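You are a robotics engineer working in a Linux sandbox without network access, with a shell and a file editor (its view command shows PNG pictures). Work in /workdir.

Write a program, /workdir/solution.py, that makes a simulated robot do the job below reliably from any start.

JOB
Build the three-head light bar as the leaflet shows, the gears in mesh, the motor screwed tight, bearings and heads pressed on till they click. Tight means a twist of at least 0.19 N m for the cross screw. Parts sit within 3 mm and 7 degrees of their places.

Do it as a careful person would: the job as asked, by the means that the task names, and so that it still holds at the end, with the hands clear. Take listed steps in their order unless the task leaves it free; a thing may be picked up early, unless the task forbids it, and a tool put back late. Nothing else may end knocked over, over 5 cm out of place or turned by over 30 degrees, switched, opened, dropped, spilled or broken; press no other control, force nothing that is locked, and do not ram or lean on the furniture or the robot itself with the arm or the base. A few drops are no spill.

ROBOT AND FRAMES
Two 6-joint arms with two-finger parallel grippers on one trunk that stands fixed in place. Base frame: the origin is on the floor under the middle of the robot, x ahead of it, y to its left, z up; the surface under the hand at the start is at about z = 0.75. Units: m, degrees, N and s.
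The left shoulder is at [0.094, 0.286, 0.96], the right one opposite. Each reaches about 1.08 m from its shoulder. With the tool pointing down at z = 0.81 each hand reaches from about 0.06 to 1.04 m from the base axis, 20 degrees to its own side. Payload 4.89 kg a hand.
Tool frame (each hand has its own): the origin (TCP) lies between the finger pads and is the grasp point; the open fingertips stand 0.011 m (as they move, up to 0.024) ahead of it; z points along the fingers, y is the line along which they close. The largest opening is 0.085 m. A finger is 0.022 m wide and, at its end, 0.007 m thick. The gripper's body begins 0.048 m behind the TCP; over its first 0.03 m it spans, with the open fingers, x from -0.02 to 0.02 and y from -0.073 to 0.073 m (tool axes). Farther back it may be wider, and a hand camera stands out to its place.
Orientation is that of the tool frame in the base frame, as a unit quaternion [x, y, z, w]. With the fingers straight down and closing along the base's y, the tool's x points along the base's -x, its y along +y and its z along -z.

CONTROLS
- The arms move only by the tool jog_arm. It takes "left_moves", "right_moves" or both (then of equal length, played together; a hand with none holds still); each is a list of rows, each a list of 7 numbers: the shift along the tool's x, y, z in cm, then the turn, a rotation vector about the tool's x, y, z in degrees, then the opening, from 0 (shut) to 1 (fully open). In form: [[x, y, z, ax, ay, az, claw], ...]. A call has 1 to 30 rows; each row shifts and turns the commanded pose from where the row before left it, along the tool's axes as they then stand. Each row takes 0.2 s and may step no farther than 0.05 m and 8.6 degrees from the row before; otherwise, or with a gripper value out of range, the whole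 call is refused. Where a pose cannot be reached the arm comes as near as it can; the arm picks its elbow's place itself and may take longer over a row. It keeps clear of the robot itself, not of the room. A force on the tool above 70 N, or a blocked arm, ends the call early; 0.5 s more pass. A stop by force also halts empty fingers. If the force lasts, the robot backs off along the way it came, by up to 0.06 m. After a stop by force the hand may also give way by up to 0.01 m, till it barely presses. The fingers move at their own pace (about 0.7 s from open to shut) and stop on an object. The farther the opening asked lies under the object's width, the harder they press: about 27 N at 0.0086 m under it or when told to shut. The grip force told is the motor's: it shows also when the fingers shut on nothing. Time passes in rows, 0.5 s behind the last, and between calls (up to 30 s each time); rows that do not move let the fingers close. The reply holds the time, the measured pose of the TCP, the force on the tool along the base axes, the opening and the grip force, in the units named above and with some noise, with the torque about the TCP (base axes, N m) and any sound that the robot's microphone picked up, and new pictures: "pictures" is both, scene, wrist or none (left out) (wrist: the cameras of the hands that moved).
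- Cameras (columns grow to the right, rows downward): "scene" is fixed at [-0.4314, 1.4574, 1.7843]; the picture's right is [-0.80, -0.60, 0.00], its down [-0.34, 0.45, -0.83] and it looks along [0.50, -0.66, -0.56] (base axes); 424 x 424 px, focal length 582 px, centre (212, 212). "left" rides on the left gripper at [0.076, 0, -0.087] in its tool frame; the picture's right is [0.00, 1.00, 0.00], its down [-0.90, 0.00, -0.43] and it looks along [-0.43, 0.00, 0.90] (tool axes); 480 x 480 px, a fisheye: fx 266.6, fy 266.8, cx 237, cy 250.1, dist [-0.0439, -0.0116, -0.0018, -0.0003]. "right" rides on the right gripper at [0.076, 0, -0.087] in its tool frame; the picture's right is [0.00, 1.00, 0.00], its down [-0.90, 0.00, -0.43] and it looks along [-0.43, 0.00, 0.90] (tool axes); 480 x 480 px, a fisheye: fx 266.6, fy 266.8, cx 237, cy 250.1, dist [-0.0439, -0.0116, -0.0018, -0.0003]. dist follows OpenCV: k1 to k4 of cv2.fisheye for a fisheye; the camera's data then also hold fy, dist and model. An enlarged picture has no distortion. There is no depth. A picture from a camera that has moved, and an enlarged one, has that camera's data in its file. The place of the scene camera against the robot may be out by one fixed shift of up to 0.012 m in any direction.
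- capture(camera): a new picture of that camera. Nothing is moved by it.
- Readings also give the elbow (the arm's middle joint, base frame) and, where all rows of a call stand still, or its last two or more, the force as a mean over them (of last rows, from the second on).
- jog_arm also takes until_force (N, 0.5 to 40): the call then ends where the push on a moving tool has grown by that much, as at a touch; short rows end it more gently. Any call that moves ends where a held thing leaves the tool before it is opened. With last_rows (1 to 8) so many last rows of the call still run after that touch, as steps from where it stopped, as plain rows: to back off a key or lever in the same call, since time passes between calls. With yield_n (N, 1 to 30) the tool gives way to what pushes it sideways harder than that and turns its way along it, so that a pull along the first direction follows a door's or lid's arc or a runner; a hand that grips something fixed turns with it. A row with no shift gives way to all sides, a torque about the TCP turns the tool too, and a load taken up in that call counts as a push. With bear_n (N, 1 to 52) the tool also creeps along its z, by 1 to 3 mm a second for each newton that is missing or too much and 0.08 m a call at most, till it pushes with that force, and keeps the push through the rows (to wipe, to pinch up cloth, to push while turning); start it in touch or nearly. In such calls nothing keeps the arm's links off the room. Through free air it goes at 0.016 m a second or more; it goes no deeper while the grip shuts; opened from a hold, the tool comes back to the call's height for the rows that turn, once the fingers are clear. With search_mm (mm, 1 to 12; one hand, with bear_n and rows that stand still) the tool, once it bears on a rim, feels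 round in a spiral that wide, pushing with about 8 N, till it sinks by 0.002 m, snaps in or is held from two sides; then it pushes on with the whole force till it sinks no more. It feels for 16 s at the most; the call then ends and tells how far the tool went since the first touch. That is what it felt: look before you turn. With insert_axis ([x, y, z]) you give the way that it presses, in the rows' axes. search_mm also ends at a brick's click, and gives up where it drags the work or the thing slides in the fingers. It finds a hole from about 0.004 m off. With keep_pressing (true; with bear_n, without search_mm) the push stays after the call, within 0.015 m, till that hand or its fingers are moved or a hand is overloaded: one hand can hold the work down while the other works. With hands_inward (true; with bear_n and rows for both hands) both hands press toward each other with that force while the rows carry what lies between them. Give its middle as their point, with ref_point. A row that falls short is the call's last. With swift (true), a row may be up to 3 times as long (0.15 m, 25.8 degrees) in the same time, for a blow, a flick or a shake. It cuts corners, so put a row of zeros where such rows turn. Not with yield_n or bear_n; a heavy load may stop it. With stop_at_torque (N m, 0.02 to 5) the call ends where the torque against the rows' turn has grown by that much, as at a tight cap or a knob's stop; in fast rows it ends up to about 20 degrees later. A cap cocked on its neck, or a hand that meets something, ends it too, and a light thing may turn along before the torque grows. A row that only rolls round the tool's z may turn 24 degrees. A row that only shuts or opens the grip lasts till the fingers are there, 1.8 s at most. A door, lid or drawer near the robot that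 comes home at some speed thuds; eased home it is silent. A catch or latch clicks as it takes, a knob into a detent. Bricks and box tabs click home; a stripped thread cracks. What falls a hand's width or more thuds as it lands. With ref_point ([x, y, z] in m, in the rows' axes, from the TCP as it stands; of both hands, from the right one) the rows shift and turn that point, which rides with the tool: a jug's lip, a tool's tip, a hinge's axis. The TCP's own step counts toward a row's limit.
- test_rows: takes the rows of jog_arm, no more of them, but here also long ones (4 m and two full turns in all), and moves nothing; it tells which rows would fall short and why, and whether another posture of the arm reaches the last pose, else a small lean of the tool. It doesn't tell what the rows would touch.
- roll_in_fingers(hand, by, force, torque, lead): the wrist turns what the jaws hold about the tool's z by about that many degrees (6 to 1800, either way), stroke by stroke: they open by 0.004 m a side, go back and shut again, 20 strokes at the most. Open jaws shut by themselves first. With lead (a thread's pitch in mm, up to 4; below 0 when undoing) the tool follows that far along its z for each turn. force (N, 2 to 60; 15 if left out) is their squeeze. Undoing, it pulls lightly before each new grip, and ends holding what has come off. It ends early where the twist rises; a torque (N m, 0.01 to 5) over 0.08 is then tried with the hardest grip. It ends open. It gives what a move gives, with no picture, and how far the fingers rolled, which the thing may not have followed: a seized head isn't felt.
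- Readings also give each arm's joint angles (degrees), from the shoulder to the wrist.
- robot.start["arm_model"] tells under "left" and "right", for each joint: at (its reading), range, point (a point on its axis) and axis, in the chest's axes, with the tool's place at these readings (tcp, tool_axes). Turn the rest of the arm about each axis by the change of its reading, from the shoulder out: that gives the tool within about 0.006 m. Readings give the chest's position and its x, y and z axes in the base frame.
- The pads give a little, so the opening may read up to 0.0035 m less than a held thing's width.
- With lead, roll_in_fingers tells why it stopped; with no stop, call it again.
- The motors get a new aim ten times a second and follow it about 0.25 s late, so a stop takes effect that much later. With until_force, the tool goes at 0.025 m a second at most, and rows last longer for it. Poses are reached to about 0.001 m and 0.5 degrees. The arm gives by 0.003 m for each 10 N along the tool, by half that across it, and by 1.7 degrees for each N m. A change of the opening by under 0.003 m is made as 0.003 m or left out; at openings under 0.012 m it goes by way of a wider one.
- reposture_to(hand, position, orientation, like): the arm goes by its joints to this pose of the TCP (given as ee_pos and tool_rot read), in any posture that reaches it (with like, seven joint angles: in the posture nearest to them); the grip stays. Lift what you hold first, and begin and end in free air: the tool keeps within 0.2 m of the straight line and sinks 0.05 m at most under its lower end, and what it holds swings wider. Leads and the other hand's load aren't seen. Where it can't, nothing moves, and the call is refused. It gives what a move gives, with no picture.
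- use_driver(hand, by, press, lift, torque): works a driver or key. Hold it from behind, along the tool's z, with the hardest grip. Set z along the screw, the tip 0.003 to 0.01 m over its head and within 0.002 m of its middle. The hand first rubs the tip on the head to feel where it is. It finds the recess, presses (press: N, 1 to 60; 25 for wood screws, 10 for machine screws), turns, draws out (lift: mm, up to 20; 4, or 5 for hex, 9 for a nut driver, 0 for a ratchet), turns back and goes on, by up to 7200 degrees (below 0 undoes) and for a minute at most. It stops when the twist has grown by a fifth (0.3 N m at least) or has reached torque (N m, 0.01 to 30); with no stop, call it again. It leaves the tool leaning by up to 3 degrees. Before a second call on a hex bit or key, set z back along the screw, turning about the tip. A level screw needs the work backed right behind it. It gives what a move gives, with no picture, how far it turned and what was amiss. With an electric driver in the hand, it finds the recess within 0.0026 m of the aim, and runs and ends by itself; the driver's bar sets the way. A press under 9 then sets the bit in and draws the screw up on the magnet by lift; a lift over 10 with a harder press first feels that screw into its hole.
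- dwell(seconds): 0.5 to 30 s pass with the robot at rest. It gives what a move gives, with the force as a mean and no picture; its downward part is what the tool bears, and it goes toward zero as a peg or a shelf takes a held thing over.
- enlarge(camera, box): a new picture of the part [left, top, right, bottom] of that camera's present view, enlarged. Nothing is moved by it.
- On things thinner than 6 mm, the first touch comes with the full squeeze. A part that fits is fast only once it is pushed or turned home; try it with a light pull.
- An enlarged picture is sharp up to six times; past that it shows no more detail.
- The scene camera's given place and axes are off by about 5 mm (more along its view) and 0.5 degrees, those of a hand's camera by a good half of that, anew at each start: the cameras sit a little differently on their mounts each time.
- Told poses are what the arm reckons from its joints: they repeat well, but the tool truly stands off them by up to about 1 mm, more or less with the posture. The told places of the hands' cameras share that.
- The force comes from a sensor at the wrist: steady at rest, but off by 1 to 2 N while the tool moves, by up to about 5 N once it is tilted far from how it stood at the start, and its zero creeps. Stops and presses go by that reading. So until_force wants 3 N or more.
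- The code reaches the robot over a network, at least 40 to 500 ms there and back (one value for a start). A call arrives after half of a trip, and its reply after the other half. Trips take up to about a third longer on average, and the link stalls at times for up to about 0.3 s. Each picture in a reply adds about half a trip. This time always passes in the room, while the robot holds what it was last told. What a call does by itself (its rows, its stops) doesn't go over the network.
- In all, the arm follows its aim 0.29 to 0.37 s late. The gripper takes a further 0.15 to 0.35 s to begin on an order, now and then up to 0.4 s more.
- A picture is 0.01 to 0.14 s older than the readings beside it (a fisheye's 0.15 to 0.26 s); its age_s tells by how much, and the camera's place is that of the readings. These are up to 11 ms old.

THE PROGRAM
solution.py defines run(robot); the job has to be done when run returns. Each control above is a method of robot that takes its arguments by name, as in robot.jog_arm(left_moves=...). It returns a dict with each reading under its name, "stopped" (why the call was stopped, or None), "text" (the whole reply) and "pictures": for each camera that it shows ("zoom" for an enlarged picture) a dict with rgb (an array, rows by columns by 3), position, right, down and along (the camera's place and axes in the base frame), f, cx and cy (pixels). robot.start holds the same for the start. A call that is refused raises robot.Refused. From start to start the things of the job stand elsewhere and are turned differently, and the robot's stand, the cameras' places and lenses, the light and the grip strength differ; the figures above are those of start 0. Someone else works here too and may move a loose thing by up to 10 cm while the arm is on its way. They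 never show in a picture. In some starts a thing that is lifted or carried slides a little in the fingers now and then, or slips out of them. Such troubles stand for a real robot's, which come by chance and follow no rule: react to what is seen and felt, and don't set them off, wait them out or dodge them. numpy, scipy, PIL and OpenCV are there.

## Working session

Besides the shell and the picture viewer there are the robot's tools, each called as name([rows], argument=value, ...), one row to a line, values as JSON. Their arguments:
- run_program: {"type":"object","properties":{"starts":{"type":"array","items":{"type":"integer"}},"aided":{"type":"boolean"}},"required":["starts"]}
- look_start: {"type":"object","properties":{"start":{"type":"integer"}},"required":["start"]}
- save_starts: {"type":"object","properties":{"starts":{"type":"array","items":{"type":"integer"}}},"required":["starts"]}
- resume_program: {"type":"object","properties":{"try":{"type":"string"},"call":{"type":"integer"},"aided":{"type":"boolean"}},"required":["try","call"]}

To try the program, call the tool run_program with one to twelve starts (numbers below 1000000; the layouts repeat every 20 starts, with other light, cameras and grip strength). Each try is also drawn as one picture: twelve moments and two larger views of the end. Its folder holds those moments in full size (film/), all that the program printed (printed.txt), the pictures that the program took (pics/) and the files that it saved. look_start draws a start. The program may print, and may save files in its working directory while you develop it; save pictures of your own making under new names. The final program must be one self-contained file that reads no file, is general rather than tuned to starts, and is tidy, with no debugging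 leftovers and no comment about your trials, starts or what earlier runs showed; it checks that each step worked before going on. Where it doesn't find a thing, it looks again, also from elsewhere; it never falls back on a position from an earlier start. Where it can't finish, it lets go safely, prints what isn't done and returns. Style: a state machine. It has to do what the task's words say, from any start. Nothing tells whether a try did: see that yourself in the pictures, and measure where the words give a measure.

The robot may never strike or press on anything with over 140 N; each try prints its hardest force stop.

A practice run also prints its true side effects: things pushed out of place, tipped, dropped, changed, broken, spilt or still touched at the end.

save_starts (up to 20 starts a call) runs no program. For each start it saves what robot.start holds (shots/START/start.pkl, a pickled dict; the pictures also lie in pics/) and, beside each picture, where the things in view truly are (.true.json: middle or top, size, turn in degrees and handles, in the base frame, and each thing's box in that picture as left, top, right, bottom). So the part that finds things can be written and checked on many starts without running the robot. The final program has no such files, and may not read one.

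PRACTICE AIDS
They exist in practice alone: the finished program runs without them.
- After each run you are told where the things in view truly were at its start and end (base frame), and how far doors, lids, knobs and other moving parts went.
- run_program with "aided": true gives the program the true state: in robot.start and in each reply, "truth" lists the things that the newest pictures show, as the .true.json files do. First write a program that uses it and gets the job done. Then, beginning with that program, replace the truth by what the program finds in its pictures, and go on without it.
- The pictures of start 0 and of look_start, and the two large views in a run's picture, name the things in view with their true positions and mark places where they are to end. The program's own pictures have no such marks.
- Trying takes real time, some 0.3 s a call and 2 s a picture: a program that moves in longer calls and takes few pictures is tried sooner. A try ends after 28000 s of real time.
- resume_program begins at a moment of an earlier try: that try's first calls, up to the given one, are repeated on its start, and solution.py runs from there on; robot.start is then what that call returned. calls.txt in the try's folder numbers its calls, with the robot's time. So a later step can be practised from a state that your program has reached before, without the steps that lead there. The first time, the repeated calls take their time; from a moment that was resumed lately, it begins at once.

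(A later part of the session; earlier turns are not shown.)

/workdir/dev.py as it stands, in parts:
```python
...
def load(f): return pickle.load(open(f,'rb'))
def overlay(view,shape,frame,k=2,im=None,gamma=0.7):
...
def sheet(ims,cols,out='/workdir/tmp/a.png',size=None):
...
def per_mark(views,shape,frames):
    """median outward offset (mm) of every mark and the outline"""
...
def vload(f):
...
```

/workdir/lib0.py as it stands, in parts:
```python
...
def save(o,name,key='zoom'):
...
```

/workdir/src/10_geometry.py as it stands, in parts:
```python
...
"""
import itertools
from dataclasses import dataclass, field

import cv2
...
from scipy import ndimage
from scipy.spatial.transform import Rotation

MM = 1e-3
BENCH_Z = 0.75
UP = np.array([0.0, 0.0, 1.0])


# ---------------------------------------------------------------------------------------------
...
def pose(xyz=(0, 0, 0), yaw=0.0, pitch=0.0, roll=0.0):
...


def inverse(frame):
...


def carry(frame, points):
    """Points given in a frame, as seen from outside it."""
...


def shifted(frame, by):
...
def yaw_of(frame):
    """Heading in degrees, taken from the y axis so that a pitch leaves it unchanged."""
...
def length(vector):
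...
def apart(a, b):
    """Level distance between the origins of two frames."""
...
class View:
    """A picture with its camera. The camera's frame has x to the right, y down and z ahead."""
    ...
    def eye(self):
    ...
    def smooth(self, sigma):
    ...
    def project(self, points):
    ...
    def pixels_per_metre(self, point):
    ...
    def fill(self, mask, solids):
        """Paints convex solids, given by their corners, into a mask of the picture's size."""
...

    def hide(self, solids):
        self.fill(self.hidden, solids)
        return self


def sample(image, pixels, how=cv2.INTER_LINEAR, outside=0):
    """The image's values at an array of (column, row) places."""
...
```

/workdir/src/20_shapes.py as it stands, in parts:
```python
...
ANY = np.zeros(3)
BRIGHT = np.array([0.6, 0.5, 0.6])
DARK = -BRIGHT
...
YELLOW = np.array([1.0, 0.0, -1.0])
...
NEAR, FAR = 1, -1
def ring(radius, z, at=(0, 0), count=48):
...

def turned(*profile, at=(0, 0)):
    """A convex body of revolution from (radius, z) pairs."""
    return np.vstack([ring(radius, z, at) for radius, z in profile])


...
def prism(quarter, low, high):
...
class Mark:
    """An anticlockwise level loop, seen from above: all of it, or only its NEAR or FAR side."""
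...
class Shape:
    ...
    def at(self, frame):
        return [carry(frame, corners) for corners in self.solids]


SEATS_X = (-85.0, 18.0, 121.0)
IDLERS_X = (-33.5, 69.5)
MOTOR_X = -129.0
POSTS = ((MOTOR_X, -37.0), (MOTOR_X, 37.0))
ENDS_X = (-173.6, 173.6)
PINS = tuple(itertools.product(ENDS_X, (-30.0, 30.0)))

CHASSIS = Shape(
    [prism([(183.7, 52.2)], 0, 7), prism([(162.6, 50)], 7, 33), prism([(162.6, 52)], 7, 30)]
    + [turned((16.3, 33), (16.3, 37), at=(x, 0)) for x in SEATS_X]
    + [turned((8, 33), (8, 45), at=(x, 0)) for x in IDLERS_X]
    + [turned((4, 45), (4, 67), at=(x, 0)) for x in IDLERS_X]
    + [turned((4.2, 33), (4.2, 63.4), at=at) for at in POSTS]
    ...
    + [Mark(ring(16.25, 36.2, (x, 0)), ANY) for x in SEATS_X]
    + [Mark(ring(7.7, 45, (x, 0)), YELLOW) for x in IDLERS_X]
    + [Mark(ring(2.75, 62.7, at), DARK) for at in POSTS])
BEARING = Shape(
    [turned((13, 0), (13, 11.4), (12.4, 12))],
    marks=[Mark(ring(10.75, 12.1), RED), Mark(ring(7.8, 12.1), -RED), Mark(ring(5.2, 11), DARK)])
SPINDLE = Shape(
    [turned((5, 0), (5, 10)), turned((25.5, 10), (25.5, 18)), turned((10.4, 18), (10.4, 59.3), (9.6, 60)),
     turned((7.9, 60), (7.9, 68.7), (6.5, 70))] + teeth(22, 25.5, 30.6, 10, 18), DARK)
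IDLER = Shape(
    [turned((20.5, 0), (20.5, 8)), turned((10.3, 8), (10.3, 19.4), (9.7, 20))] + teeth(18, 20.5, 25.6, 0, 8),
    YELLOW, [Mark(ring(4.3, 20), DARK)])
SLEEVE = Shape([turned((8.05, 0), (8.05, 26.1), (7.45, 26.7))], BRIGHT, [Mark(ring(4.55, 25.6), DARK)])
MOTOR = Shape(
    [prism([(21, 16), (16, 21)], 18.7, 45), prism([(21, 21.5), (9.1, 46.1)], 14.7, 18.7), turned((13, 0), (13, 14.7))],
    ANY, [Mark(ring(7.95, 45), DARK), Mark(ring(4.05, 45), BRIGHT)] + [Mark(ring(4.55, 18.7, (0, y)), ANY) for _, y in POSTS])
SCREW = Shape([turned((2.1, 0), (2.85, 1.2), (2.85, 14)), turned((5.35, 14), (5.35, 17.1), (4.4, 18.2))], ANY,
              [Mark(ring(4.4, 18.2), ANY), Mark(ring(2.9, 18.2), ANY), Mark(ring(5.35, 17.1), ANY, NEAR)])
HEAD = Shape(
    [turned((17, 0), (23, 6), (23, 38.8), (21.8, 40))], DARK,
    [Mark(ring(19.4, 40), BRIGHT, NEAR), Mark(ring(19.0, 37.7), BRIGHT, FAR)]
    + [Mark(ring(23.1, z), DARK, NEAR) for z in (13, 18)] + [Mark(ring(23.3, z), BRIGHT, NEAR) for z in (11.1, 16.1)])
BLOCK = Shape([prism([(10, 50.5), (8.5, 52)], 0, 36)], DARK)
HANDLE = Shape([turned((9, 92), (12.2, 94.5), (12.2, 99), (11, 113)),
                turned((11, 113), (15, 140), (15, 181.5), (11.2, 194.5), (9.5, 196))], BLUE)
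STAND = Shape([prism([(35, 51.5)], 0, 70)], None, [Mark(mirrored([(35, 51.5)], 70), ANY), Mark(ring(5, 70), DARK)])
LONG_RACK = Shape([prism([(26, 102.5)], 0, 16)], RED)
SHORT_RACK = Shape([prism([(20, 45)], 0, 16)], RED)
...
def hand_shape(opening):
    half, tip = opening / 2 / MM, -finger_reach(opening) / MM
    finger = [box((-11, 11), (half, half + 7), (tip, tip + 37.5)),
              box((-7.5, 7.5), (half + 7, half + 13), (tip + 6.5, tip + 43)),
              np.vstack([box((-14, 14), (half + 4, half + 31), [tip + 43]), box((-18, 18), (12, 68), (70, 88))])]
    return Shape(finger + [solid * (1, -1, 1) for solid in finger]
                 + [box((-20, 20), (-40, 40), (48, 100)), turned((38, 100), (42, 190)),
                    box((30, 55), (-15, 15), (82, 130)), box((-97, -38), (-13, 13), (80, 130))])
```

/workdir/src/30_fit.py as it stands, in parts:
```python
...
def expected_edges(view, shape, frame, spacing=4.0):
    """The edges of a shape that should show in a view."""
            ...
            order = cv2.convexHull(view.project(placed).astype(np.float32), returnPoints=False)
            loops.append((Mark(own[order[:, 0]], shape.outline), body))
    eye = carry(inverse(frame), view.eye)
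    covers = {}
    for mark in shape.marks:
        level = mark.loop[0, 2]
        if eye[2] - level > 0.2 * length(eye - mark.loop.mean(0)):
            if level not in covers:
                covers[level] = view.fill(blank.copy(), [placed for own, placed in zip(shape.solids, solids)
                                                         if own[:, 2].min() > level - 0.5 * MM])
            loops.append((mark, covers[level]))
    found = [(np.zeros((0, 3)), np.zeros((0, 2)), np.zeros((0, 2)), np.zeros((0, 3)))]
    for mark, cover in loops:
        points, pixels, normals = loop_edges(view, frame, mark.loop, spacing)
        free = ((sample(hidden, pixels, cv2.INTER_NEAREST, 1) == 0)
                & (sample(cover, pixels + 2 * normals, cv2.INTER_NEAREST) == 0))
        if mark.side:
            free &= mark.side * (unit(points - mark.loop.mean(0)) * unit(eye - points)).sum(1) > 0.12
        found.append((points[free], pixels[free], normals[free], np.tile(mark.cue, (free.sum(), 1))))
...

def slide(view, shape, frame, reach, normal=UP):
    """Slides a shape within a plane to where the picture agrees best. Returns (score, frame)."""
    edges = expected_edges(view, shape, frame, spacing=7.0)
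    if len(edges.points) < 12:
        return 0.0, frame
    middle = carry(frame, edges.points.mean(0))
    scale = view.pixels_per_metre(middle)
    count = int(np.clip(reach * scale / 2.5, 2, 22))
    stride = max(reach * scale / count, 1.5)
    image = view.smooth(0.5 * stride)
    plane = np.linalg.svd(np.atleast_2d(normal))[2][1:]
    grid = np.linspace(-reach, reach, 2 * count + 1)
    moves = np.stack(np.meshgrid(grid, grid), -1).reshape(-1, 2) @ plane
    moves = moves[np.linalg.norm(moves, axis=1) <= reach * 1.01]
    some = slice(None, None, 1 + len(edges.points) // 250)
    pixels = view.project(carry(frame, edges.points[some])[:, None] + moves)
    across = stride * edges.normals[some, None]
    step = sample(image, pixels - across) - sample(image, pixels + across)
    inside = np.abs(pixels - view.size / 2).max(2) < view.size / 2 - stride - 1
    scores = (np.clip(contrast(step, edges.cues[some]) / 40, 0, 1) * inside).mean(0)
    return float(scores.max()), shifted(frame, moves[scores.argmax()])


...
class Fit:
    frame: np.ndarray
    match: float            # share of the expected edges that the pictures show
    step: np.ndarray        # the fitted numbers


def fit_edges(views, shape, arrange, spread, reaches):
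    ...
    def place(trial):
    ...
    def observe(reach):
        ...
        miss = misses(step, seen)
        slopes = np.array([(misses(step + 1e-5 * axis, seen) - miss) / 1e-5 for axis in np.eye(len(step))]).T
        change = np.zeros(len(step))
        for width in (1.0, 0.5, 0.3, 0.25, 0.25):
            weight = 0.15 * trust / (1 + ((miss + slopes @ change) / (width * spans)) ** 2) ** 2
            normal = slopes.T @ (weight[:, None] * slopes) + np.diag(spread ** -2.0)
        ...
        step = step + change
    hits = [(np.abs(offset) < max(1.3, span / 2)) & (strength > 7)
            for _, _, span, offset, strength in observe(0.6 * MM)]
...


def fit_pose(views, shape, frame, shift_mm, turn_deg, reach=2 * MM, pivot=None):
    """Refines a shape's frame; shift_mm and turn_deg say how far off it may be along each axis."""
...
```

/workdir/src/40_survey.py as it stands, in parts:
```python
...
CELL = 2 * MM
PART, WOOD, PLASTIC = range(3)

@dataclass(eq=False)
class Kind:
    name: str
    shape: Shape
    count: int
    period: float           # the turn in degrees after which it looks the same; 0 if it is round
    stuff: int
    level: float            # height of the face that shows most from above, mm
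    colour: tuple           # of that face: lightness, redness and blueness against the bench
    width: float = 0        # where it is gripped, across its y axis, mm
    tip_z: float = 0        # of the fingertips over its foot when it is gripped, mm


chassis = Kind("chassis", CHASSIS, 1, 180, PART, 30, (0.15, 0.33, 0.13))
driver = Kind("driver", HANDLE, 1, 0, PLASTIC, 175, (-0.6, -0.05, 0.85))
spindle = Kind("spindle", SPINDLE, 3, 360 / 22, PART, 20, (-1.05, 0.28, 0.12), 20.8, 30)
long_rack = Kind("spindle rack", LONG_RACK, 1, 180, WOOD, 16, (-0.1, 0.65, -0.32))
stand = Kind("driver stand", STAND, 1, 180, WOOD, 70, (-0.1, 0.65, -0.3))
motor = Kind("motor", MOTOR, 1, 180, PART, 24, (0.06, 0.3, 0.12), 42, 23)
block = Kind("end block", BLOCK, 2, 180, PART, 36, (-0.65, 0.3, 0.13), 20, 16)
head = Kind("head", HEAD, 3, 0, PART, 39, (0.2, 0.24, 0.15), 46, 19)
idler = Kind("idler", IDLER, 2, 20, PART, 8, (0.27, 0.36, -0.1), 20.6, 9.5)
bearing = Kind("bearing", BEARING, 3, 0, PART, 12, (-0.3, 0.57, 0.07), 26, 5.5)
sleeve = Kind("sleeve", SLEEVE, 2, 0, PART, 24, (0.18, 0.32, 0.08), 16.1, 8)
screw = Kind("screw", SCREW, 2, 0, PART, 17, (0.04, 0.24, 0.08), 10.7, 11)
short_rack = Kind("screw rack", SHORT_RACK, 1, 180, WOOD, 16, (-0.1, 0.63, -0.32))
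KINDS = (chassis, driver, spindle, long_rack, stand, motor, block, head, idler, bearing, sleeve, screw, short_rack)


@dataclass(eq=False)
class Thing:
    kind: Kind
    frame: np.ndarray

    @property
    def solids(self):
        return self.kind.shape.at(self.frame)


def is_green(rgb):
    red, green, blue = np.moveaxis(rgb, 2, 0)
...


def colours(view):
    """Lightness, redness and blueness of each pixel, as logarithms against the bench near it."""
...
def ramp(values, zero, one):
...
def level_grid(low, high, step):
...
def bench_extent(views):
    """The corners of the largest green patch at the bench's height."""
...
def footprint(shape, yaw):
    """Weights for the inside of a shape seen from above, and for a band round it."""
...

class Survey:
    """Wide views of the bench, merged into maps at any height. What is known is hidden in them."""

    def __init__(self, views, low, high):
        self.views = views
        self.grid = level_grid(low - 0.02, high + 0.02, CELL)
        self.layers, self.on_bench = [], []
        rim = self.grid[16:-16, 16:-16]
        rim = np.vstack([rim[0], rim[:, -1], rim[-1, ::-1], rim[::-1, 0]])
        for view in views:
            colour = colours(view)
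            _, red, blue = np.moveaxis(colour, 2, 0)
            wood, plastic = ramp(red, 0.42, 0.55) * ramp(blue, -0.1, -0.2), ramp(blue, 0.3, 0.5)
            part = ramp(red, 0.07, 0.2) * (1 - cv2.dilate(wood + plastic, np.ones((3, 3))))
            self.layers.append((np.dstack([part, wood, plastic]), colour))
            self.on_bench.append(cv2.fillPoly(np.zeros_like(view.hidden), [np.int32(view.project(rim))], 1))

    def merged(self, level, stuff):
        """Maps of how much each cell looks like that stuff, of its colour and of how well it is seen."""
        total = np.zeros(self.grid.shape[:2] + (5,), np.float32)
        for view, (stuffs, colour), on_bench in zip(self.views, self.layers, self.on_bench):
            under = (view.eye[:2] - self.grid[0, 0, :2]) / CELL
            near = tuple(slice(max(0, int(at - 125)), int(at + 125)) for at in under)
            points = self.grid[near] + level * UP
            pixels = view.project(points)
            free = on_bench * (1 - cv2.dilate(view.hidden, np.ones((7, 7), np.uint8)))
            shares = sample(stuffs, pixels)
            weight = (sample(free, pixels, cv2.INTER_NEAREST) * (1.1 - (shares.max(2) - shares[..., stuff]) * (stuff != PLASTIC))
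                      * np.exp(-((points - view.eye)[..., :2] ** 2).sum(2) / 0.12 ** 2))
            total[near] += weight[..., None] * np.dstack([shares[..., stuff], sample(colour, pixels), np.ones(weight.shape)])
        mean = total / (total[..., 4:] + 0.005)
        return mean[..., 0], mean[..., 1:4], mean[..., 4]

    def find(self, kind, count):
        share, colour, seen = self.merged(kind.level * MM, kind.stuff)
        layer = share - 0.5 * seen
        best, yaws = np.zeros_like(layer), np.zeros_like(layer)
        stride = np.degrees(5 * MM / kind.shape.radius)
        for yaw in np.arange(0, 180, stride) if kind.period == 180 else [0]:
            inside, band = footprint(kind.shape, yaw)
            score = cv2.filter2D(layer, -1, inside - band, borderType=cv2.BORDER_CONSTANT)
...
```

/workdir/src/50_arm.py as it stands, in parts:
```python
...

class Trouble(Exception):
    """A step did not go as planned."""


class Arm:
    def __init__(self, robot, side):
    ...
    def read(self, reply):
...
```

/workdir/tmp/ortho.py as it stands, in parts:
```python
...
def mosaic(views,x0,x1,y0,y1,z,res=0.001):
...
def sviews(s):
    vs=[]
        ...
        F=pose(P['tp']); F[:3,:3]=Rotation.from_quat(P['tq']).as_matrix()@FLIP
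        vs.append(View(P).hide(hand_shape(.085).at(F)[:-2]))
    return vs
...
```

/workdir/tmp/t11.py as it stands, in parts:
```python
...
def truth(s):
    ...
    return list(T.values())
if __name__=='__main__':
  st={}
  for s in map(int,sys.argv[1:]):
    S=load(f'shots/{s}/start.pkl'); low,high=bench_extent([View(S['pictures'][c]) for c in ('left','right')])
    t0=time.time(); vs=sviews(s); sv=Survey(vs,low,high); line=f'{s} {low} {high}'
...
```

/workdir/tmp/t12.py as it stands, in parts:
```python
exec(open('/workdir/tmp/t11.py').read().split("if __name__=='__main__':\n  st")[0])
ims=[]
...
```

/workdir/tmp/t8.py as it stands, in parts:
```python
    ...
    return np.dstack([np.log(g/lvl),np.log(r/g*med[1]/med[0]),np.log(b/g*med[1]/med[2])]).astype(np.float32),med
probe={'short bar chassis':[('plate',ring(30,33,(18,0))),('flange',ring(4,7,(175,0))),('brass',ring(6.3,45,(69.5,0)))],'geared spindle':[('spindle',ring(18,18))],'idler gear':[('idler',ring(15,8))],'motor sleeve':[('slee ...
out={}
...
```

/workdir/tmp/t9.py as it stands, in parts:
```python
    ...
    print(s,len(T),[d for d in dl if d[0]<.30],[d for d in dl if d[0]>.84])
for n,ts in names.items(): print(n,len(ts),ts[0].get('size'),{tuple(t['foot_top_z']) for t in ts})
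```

```bash
cd /workdir && python3 - <<'EOF'
p='/workdir/src/30_fit.py'; s=open(p).read()
s=s.replace('''                covers[level] = view.fill(blank.copy(), [placed for own, placed in zip(shape.solids, solids)
                                                         if own[:, 2].min() > level - 0.5 * MM])
''','''                covers[level] = view.fill(blank.copy(), [carry(frame, np.maximum(own, (-1, -1, level)))
                                                         for own in shape.solids if own[:, 2].max() > level + 2.5 * MM])
''')
a=s.index('    hits = [(np.abs(offset)'); b=s.index('def fit_pose')
s=s[:a]+'''    shown, expected = np.zeros((2, 2)), np.eye(2)
    for _, edges, span, offset, strength in observe(0.6 * MM):
        hits = edges.normals[(np.abs(offset) < max(1.3, span / 2)) & (strength > 7)]
        shown, expected = shown + hits.T @ hits, expected + edges.normals.T @ edges.normals
    return Fit(place(step), float(np.linalg.eigvals(np.linalg.solve(expected, shown)).real.min()), step)


'''+s[b:]
s=s.replace("# share of the expected edges that the pictures show","# share of the expected edges that the pictures show, in the worst direction")
open(p,'w').write(s)
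p='/workdir/src/20_shapes.py'; s=open(p).read()
s=s.replace('''    + [Mark(ring(2.75, 62.7, at), DARK) for at in POSTS])''','''    + [Mark(ring(8, 33.3, (x, 0)), YELLOW, NEAR) for x in IDLERS_X]
    + [Mark(ring(3.0, 67, (x, 0)), ANY) for x in IDLERS_X]
    + [Mark(ring(2.3, 21.5, at), BRIGHT, FAR) for at in PINS]
    + [Mark(ring(2.75, 62.7, at), DARK) for at in POSTS])''')
s=s.replace("BLOCK = Shape([prism([(10, 50.5), (8.5, 52)], 0, 36)], DARK)","BLOCK = Shape([prism([(52, 8.5), (50.5, 10)], 0, 36)], DARK)")
open(p,'w').write(s)
EOF
cat > tmp/t13.py <<'EOF'
exec(open('/workdir/dev.py').read())
vs=[];fs=[];ims=[]
built=[(MOTOR,pose([MOTOR_X*MM,0,0.045]))]+[(SPINDLE,pose([x*MM,0,0.035])) for x in SEATS_X]+[(IDLER,pose([x*MM,0,0.045],10)) for x in IDLERS_X]
for n,sh,k in (('010_start0/bearing0_site',BEARING,[]),('010_start0/bearing1_site',BEARING,[]),('010_start0/spindle2_site',SPINDLE,[1,2]),('010_start0/idler0_site',IDLER,[1,2,3]),('010_start0/motor_site',MOTOR,[1,2,3,4,5]),('014_start0/head1_site',HEAD,range(6))):
    v=vload(n); P=v.picture; v.hide(sh.at(P['part']))
    for i in k: v.hide(built[i][0].at(P['ch']@built[i][1]))
    f=fit_pose([v],CHASSIS,P['ch'],(1,1,.5),(.1,.1,.3)); print(n,f.match,f.step*1000)
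    vs.append(v); fs.append(f.frame); ims.append(overlay(v,CHASSIS,f.frame)[::-1,::-1])
per_mark(vs,CHASSIS,fs); sheet(ims,3,size=520)
EOF
python3 tmp/t13.py
```

```text
010_start0/bearing0_site 0.6933695807086245 [-0.048 -0.208  0.339  0.314 -0.096  0.279]
010_start0/bearing1_site 0.7238512640461081 [-0.042 -0.069  0.169  0.013  0.077 -0.08 ]
010_start0/spindle2_site 0.9574383400350489 [-0.048  0.018  0.098 -0.014 -0.06   0.247]
010_start0/idler0_site 0.826904411684949 [-0.001  0.054 -0.073 -0.031 -0.    -0.029]
010_start0/motor_site 0.9180803567775345 [0.018 0.007 0.035 0.049 0.016 0.136]
014_start0/head1_site 0.0002493382842890801 [-0.041 -0.001  0.21  -0.003 -0.202 -0.112]
outline               -       -       -       -       -       -   
r170.1 z33.0 s0    +0.02/88 -0.01/89 +0.01/104 -0.00/109 +0.01/92 +0.04/94
r16.2 z36.2 s0     -0.25/23    -       -       -       -       -   
r16.3 z36.2 s0        -    -0.02/24    -       -       -       -   
r16.3 z36.2 s0        -       -    +0.00/ 0    -       -       -   
r7.7 z45.0 s0      +0.21/34 +0.03/43    -    +0.28/15    -       -   
r7.7 z45.0 s0         -    +0.17/26 -0.06/50    -       -       -   
r8.0 z33.3 s1      -0.15/29 -0.14/28    -    -0.01/18    -       -   
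r8.0 z33.3 s1         -    -0.17/28 -0.03/24    -       -       -   
r3.0 z67.0 s0      -0.25/90 -0.23/91    -       -       -       -   
r3.0 z67.0 s0         -    -0.32/89 -0.15/122    -       -       -   
r2.3 z21.5 s-1        -       -       -       -    +0.60/104    -   
r2.3 z21.5 s-1        -       -       -       -    +0.71/88    -   
r2.3 z21.5 s-1        -       -    -0.09/124    -       -       -   
r2.3 z21.5 s-1        -       -    +0.11/140    -       -       -   
r2.8 z62.7 s0      +0.09/133    -       -       -       -       -   
r2.8 z62.7 s0         -       -       -       -       -       -   
```

View /workdir/tmp/a.png

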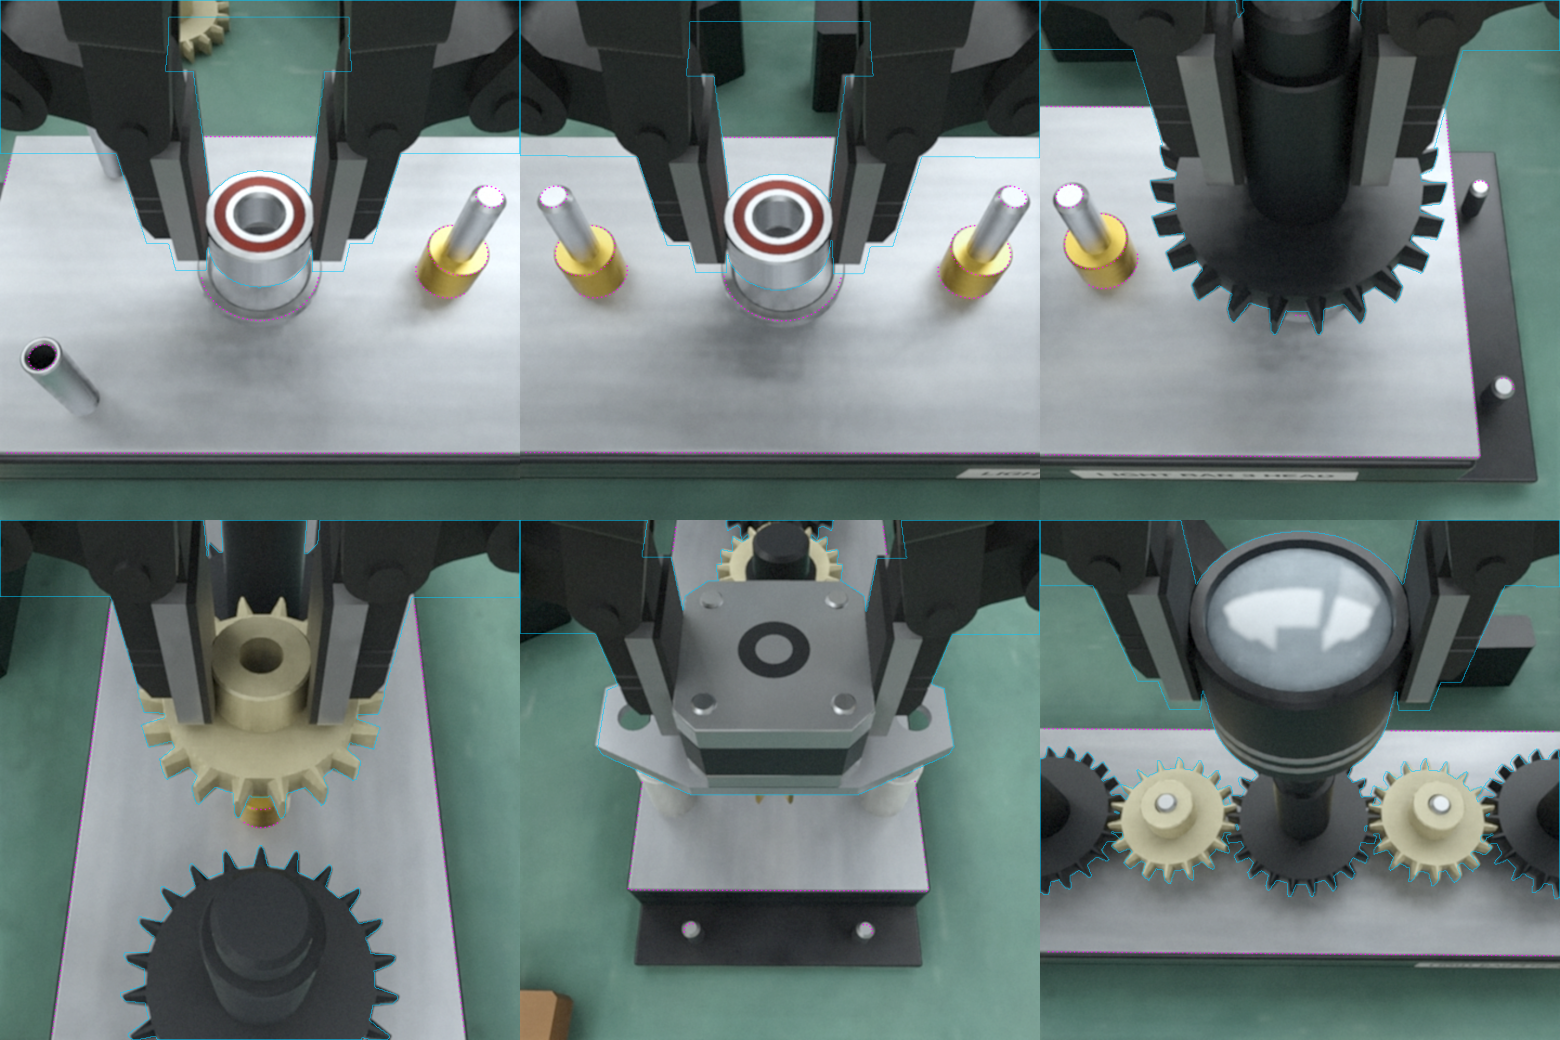

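```bash
cd /workdir && cat > tmp/t14.py <<'EOF'
exec(open('/workdir/dev.py').read())
out={}
for f in sorted(glob.glob('runs/01[02]_start0/*_site.pkl')+glob.glob('runs/010_start0/*_done.pkl')):
    v=vload(f); P=v.picture
    g=fit_pose([v],CHASSIS,P['ch'],(1,1,.5),(.1,.1,.3))
    if g.match<.6: continue
    for at in PINS:
        sh=Shape([turned((3,7),(3,21.5))],None,[Mark(ring(2.3,21.5),BRIGHT,FAR)])
        F=g.frame@pose([at[0]*MM,at[1]*MM,0]); h=fit_pose([v],sh,F,(1,1,.001),(.001,.001,.001),reach=1*MM)
        if h.match>.6:
            e=carry(inverse(F),v.eye); print(f[-22:],at,((inverse(F)@h.frame)[:2,3]*1000).round(2),'slope',(-e[:2]/e[2]).round(2))
EOF
python3 tmp/t14.py
```

```text
art0/bearing2_done.pkl (173.6, -30.0) [-0.14  0.03] slope [0.24 0.23]
art0/bearing2_done.pkl (173.6, 30.0) [-0.11  0.09] slope [0.24 0.52]
art0/bearing2_site.pkl (173.6, -30.0) [-0.13  0.07] slope [0.31 0.27]
tart0/sleeve0_done.pkl (-173.6, -30.0) [0.12 0.1 ] slope [-0.23  0.41]
tart0/sleeve0_site.pkl (-173.6, -30.0) [0.11 0.07] slope [-0.23  0.43]
art0/spindle2_done.pkl (173.6, -30.0) [-0.12 -0.02] slope [0.22 0.21]
art0/spindle2_done.pkl (173.6, 30.0) [-0.11  0.04] slope [0.22 0.47]
art0/spindle2_site.pkl (173.6, -30.0) [-0.12  0.03] slope [0.26 0.24]
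start0/screw0_site.pkl (-173.6, -30.0) [0.09 0.13] slope [-0.22  0.42]
```

```bash
cd /workdir && python3 - <<'EOF'
p='/workdir/src/10_geometry.py'; s=open(p).read()
s=s.replace('''import itertools
from dataclasses import dataclass, field
''','''import copy
import itertools
from dataclasses import dataclass, field
from enum import Enum, auto
from functools import cached_property, lru_cache
''').replace('''from scipy.spatial.transform''','''from scipy.spatial import ConvexHull, cKDTree
from scipy.spatial.transform''')
s=s.replace('''UP = np.array([0.0, 0.0, 1.0])
''','''UP = np.array([0.0, 0.0, 1.0])
LEVEL = np.eye(2, 3)
''')
s=s.replace('''    def hide(self, solids):
        self.fill(self.hidden, solids)
        return self
''','''    def without(self, solids):
        """The same view, with what these solids cover left out."""
        view = copy.copy(self)
        view.hidden = self.fill(self.hidden.copy(), solids)
        return view
''')
open(p,'w').write(s)

p='/workdir/src/20_shapes.py'; s=open(p).read()
s=s.replace('''    + [Mark(ring(3.0, 67, (x, 0)), ANY) for x in IDLERS_X]
    + [Mark(ring(2.3, 21.5, at), BRIGHT, FAR) for at in PINS]
''','''    + [Mark(ring(2.75, 67, (x, 0)), BRIGHT) for x in IDLERS_X]
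''').replace("ring(7.7, 45,","ring(7.85, 45,").replace("ring(8, 33.3,","ring(7.9, 33.3,").replace("(-173.6, 173.6)","(-173.5, 173.5)")
s=s.replace('''        return [carry(frame, corners) for corners in self.solids]
''','''        return [carry(frame, corners) for corners in self.solids]

    @cached_property
    def points(self):
        """Points some 3 mm apart all over its faces."""
        points = [self.corners]
        for solid in self.solids:
            for triangle in solid[ConvexHull(solid).simplices]:
                count = 1 + int(np.ptp(triangle, axis=0).max() / (3 * MM))
                low, high = np.triu_indices(count + 1)
                points.append(np.c_[low, high - low, count - high] @ triangle / count)
        points = np.vstack(points)
        return points[np.unique(np.round(points / (3 * MM)) @ (1, 1e3, 1e6), return_index=True)[1]]
''')
s=s.replace("(half + 4, half + 31), [tip + 43])","(half + 4, half + 31), [tip + 39])")
s=s.replace("def turned(*profile, at=(0, 0)):","def turned(*profile, at=(0, 0), count=48):").replace("ring(radius, z, at) for radius","ring(radius, z, at, count) for radius")
s=s.replace("turned((38, 100), (42, 190))","turned((39, 100), (43, 190), count=12)")
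open(p,'w').write(s)

p='/workdir/src/30_fit.py'; s=open(p).read()
a=s.index('def slide('); b=s.index('    some = slice(')
s=s[:a]+'''def slide(view, shape, frame, ranges):
    """Slides a shape both ways along two vectors to where the picture agrees best.
    Returns (score, frame)."""
    edges = expected_edges(view, shape, frame, spacing=7.0)
    if len(edges.points) < 12:
        return 0.0, frame
    spans = np.linalg.norm(ranges, axis=1) * view.pixels_per_metre(carry(frame, edges.points.mean(0)))
    stride = max(spans.max() / 22, 1.5)
    image = view.smooth(0.5 * stride)
    shares = np.meshgrid(*(np.linspace(-1, 1, 2 * int(np.ceil(span / stride)) + 1) for span in spans))
    moves = np.stack(shares, -1).reshape(-1, 2) @ ranges
'''+s[b:]
open(p,'w').write(s)

p='/workdir/src/40_survey.py'; s=open(p).read()
a=s.index('@dataclass(eq=False)\nclass Kind'); b=s.index('def is_green')
s=s[:a]+'''@dataclass(eq=False)
class Kind:
    name: str
    shape: Shape
    count: int
    period: float           # the turn in degrees after which it looks the same; 0 if it is round
    stuff: int
    level: float            # height of the face that shows most from above, mm
    colour: tuple           # of that face: lightness, redness and blueness against the bench


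chassis = Kind("chassis", CHASSIS, 1, 180, PART, 30, (0.15, 0.33, 0.13))
spindle = Kind("spindle", SPINDLE, 3, 360 / 22, PART, 20, (-1.05, 0.28, 0.12))
long_rack = Kind("spindle rack", LONG_RACK, 1, 180, WOOD, 16, (-0.1, 0.68, -0.34))
stand = Kind("driver stand", STAND, 1, 180, WOOD, 70, (0.0, 0.68, -0.32))
motor = Kind("motor", MOTOR, 1, 180, PART, 24, (0.06, 0.3, 0.12))
block = Kind("end block", BLOCK, 2, 180, PART, 36, (-0.65, 0.3, 0.13))
head = Kind("head", HEAD, 3, 0, PART, 39, (0.2, 0.24, 0.15))
idler = Kind("idler", IDLER, 2, 20, PART, 8, (0.27, 0.36, -0.1))
bearing = Kind("bearing", BEARING, 3, 0, PART, 12, (-0.3, 0.57, 0.07))
sleeve = Kind("sleeve", SLEEVE, 2, 0, PART, 24, (0.18, 0.32, 0.08))
screw = Kind("screw", SCREW, 2, 0, PART, 17, (0.04, 0.24, 0.08))
short_rack = Kind("screw rack", SHORT_RACK, 1, 180, WOOD, 16, (-0.1, 0.63, -0.32))
driver = Kind("driver", HANDLE, 1, 0, PLASTIC, 150, (-0.6, -0.05, 0.85))
SOUGHT = (spindle, long_rack, stand, motor, block, head, idler, bearing, sleeve, screw, short_rack)
RACK_LIFT = 6 * MM      # a spindle stands that much higher in its rack


@dataclass(eq=False)
class Thing:
    kind: Kind
    frame: np.ndarray

    def __post_init__(self):
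        self.shape = self.kind.shape

    @property
    def solids(self):
        return self.shape.at(self.frame)

    @property
    def middle(self):
        return carry(self.frame, self.shape.middle)

    @property
    def top(self):
        return carry(self.frame, self.shape.corners)[:, 2].max()


'''+s[b:]
a=s.index('class Survey:')
s=s[:a]+'''class Survey:
    """Wide views of the bench, merged into maps at any height. What is explained is left out."""

    def __init__(self, views, low, high):
        self.views = views
        self.grid = level_grid(low - 0.02, high + 0.02, CELL)
        self.layers = []
        inner = self.grid[16:-16, 16:-16]
        rim = np.vstack([inner[0], inner[:, -1], inner[-1, ::-1], inner[::-1, 0]])
        for view in views:
            colour = colours(view)
            _, red, blue = np.moveaxis(colour, 2, 0)
            wood, plastic = ramp(red, 0.42, 0.55) * ramp(blue, -0.1, -0.2), ramp(blue, 0.3, 0.5)
            part = ramp(red, 0.07, 0.2) * (1 - cv2.dilate(wood + plastic, np.ones((3, 3))))
            on_bench = cv2.fillPoly(np.zeros_like(view.hidden), [np.int32(view.project(rim))], 1)
            self.layers.append((np.dstack([part, wood, plastic]), colour, on_bench))

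    def explain(self, thing):
        self.views = [view.without(thing.solids) for view in self.views]
        return thing

    def nearest_views(self, frame):
        return sorted(self.views, key=lambda view: apart(view.frame, frame))[:3]

    def merged(self, level, stuff):
        """Maps of how much each cell looks like that stuff, of its colour and of how well it is seen.
        A view counts little where wood hides a part or a part hides wood."""
        total = np.zeros(self.grid.shape[:2] + (5,), np.float32)
        for view, (stuffs, colour, on_bench) in zip(self.views, self.layers):
            under = (view.eye[:2] - self.grid[0, 0, :2]) / CELL
            near = tuple(slice(max(0, int(at - 125)), int(at + 125)) for at in under)
            points = self.grid[near] + level * UP
            pixels = view.project(points)
            free = on_bench * (1 - cv2.dilate(view.hidden, np.ones((7, 7), np.uint8)))
            shares = sample(stuffs, pixels)
            other = (shares.max(2) - shares[..., stuff]) * (stuff != PLASTIC)
            weight = (sample(free, pixels, cv2.INTER_NEAREST) * (1.1 - other)
                      * np.exp(-((points - view.eye)[..., :2] ** 2).sum(2) / 0.12 ** 2))
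            values = np.dstack([shares[..., stuff], sample(colour, pixels), np.ones(weight.shape)])
            total[near] += weight[..., None] * values
        mean = total / (total[..., 4:] + 0.005)
        return mean[..., 0], mean[..., 1:4], mean[..., 4]

    def candidates(self, kind):
        """The frames at which outline and colour fit an upright thing of that kind, the best first."""
        share, colour, seen = self.merged(kind.level * MM, kind.stuff)
        best, yaws = np.zeros_like(share), np.zeros_like(share)
        for yaw in np.arange(0, 180, np.degrees(5 * MM / kind.shape.radius)) if kind.period == 180 else [0]:
            inside, band = footprint(kind.shape, yaw)
            score = cv2.filter2D(share - 0.5 * seen, -1, inside - band, borderType=cv2.BORDER_CONSTANT)
            yaws[score > best] = yaw
            best = np.maximum(best, score)
        found = []
        for cell in zip(*np.nonzero((best > 0.3) & (best == ndimage.maximum_filter(best, 9)))):
            inside, _ = footprint(kind.shape, yaws[cell])
            cells = (np.indices(inside.shape).transpose(1, 2, 0) - len(inside) // 2 + cell)[..., ::-1]
            tint = np.tensordot(inside, sample(colour, cells), 2) / ((inside * sample(seen, cells)).sum() + 0.01)
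            score = best[cell] - 0.1 * length((tint - kind.colour) / (0.2, 0.1, 0.07))
            if score > (0.3 if kind.stuff == WOOD else 0.42):
                found.append((score, pose(self.grid[cell], yaws[cell])))
        frames = []
        for _, frame in sorted(found, key=lambda entry: -entry[0]):
            if all(apart(frame, other) > min(kind.shape.radius, 0.025) for other in frames):
                frames.append(frame)
        return frames

    def find(self, kind, count):
        frames = [fit_pose(self.nearest_views(frame), kind.shape, frame, (1.5, 1.5, 0.01),
                           (0.01, 0.01, 3 if kind.period == 180 else 0.01), reach=3 * MM).frame
                  for frame in (self.candidates(kind)[:count] if count > 0 else [])]
        return [self.explain(Thing(kind, frame)) for frame in frames]

    def find_chassis(self, shape):
        """The chassis' frame or None. The marks on the plate tell which end is which."""
        for frame in self.candidates(chassis)[:1]:
            views = self.nearest_views(frame)
            plate, fittings = Shape(shape.solids, marks=shape.marks[:1]), Shape(shape.solids, marks=shape.marks[1:])
            frame = slide(views[0], plate, frame, 0.025 * LEVEL)[1]
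            frame = fit_pose(views, plate, frame, (5, 5, 0.01), (0.01, 0.01, 2), reach=5 * MM).frame
            return max((frame, frame @ pose(yaw=180)),
                       key=lambda way: sum(slide(view, fittings, way, 4 * MM * LEVEL)[0] for view in views))
        return None

    def share_at(self, kind, frame):
        cell = np.round((frame[:2, 3] - self.grid[0, 0, :2]) / CELL).astype(int)
        return self.merged(kind.level * MM, kind.stuff)[0][tuple(cell)]

    def clutter(self):
        """Points on all that is still unexplained, patch by patch. A large patch is taken to rise
        away from the robot as the leaflet does, and a blue one to be as high as a bin."""
        part, wood, plastic = (self.merged(8 * MM, stuff)[0] for stuff in (PART, WOOD, PLASTIC))
        blue = cv2.morphologyEx(np.uint8(plastic > 0.5), cv2.MORPH_OPEN, np.ones((25, 25)))
        blue = cv2.dilate(blue, np.ones((15, 15)))
        taken = cv2.morphologyEx(np.uint8(part + wood + plastic > 0.6), cv2.MORPH_OPEN, np.ones((3, 3))) | blue
        labels, count = ndimage.label(taken)
        patches = []
        for patch in (labels == label for label in range(1, count + 1)):
            height = np.full(patch.shape, min(np.sqrt(patch.sum()) * CELL, 0.045))
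            if patch.sum() * CELL ** 2 > 0.01:
                height = np.minimum(0.16 * blue + 1.9 * CELL * np.cumsum(patch, axis=0) + 0.015, 0.29)
                patch[::2] = patch[:, ::2] = False
            patches.append(self.grid[patch] + height[patch, None] * UP)
        return patches


class Bench:
    """What is known of the things on the bench. The work is the chassis with all that is built on."""

    def __init__(self, views):
        self.low, self.high = bench_extent(views)
        self.work = None
        self.built = []
        self.loose = []
        self.clutter = []

    def all(self, kind):
        return [thing for thing in self.loose if thing.kind is kind]

    def recognise(self, views):
        survey = Survey(views, self.low, self.high)
        frame = survey.find_chassis(self.work.shape if self.work else CHASSIS)
        if frame is None:
            raise Trouble("the chassis is not in sight")
        if self.built:
            frame = min((frame, frame @ pose(yaw=180)), key=lambda way: length(way - self.work.frame))
        if self.work is None:
            self.work = Thing(chassis, frame)
        elif np.abs(carry(frame, CHASSIS.corners) - carry(self.work.frame, CHASSIS.corners)).max() > 3 * MM:
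            self.work.frame = frame
        survey.explain(self.work)
        self.loose = []
        for kind in SOUGHT:
            self.loose += survey.find(kind, kind.count - self.built.count(kind))
            if kind is stand and self.all(stand) and survey.share_at(driver, self.loose[-1].frame) > 0.3:
                self.loose.append(survey.explain(Thing(driver, self.loose[-1].frame)))
        for rack, thing in itertools.product(self.all(long_rack), self.all(spindle)):
            if (np.abs(carry(inverse(rack.frame), thing.middle)) < LONG_RACK.corners.max(0))[:2].all():
                thing.frame = shifted(thing.frame, RACK_LIFT * UP)
        self.clutter = survey.clutter()

    def obstacles(self, but=None):
        things = [thing for thing in (self.work, *self.loose) if thing and thing is not but]
        return np.vstack([np.zeros((0, 3)), *self.clutter, *(carry(thing.frame, thing.shape.points) for thing in things)])

    def strays(self, view, near):
        """Unexplained patches that a wide view shows near a frame."""
        survey = Survey([view], self.low, self.high)
        for thing in (self.work, *self.loose):
            survey.explain(thing)
        known = cKDTree(self.obstacles()[:, :2])
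        return [patch for patch in survey.clutter() if length(patch.mean(0)[:2] - near[:2, 3]) < 0.09
                and (known.query(patch[:, :2])[0] > 6 * MM).sum() > 12]

    def build_in(self, thing, place):
        self.built.append(thing.kind)
        self.work.shape = Shape(self.work.shape.solids + thing.shape.at(place), marks=CHASSIS.marks)
'''
open(p,'w').write(s)
p='/workdir/src/50_arm.py'; s=open(p).read()
s=s.replace('''class Trouble(Exception):
    """A step did not go as planned."""


''','')
open(p,'w').write(s)
p='/workdir/src/10_geometry.py'; s=open(p).read()
s=s.replace('''LEVEL = np.eye(2, 3)
''','''LEVEL = np.eye(2, 3)


class Trouble(Exception):
    """A step did not go as planned."""
''')
open(p,'w').write(s)
EOF
sed -i 's/v.hide(hand_shape(P\[.width.\]).at(P\[.hand.\])\[:-2\])/v=v.without(hand_shape(P["width"]).at(P["hand"])[:-2])/' dev.py; sed -i 's/View(P).hide(/View(P).without(/' tmp/ortho.py
cat > tmp/t15.py <<'EOF'
exec(open('/workdir/tmp/t11.py').read().split("if __name__=='__main__':\n  st")[0])
NAME={'short bar chassis':chassis,'geared spindle':spindle,'idler gear':idler,'motor sleeve':sleeve,'end block':block,'drive motor':motor,'ball bearing':bearing,'beam head':head}
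def draw_bench(B,vs):
    x1,y1=B.low[0]+.56,B.high[1]+.02
    im=mosaic(vs,B.low[0]-.02,x1,y1-1.33,y1,0.768)[:570,:1320].copy()
    P=lambda c:np.int32(np.c_[y1-c[:,1],x1-c[:,0]]*1000)
    for t in (B.work,*B.loose):
        px=P(carry(t.frame,t.shape.corners)); cv2.polylines(im,[cv2.convexHull(px)],True,(255,0,255),1); cv2.putText(im,t.kind.name[:4],tuple(px.min(0).tolist()),0,.45,(255,255,0),1)
    for c in B.clutter:
        for p in P(c): cv2.circle(im,tuple(p.tolist()),0 if len(c)>500 else 1,(255,0,0))
    return im
def bench_of(s):
    S=load(f'shots/{s}/start.pkl'); B=Bench([View(S['pictures'][c]) for c in ('left','right')]); vs=sviews(s); B.recognise(vs); return B,vs
if __name__=='__main__':
  ims=[]
  for s in map(int,sys.argv[1:]):
    t0=time.time(); B,vs=bench_of(s); e=[]
    for t in truth(s):
        k=NAME[t['name']]; e.append(min([length(x.frame[:2,3]-t['centre'][:2]) for x in (B.work,*B.loose) if x.kind is k],default=1)*1000)
    ct=[t for t in truth(s) if 'chassis' in t['name']][0]
    print(s,len(B.loose),'err',np.median(e).round(1),np.max(e).round(1),'yaw',round(yaw_of(B.work.frame),1),ct['yaw'],'lifted',sum(t.frame[2,3]>.754 for t in B.loose),sum(t['foot_top_z'][0]>.754 for t in truth(s)),'clutter',[len(c) for c in B.clutter],round(time.time()-t0,1))
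    pickle.dump((B.low,B.high,B.work.frame,[(t.kind.name,t.frame) for t in B.loose],B.clutter),open(f'tmp/bench{s}.pkl','wb'))
    ims.append(draw_bench(B,vs))
  Image.fromarray(np.vstack(ims[-2:])).save('tmp/a.png')
EOF
python3 tmp/t15.py 0 1 2 3 4 5 7 9 8 6
```

```text
0 22 err 2.0 4.0 yaw -89.2 -89.0 lifted 0 0 clutter [715, 4636, 3867] 9.6
1 22 err 2.7 3.9 yaw -90.1 -90.0 lifted 2 2 clutter [576, 5393, 3976] 8.8
2 22 err 2.7 4.3 yaw -90.0 -90.0 lifted 1 1 clutter [610, 5588, 4027] 8.3
3 22 err 3.8 8.3 yaw -89.0 -89.0 lifted 1 1 clutter [695, 4298, 3902] 8.3
4 22 err 3.0 7.1 yaw -88.2 -89.0 lifted 0 0 clutter [622, 15, 18, 3912, 4821] 8.2
5 22 err 5.2 6.4 yaw -87.9 -88.0 lifted 0 0 clutter [12, 464, 78, 4534, 3939] 8.2
7 22 err 2.4 4.8 yaw 87.1 87.0 lifted 1 1 clutter [609, 90, 4698, 3774] 8.5
9 22 err 3.1 5.0 yaw -89.7 -90.0 lifted 0 0 clutter [36, 669, 9, 21, 4781, 3873] 8.7
8 22 err 3.7 5.4 yaw -90.1 -90.0 lifted 0 0 clutter [569, 3638, 3965] 8.6
6 22 err 3.7 7.4 yaw -89.8 -90.0 lifted 0 0 clutter [634, 4151, 3893] 8.4
```

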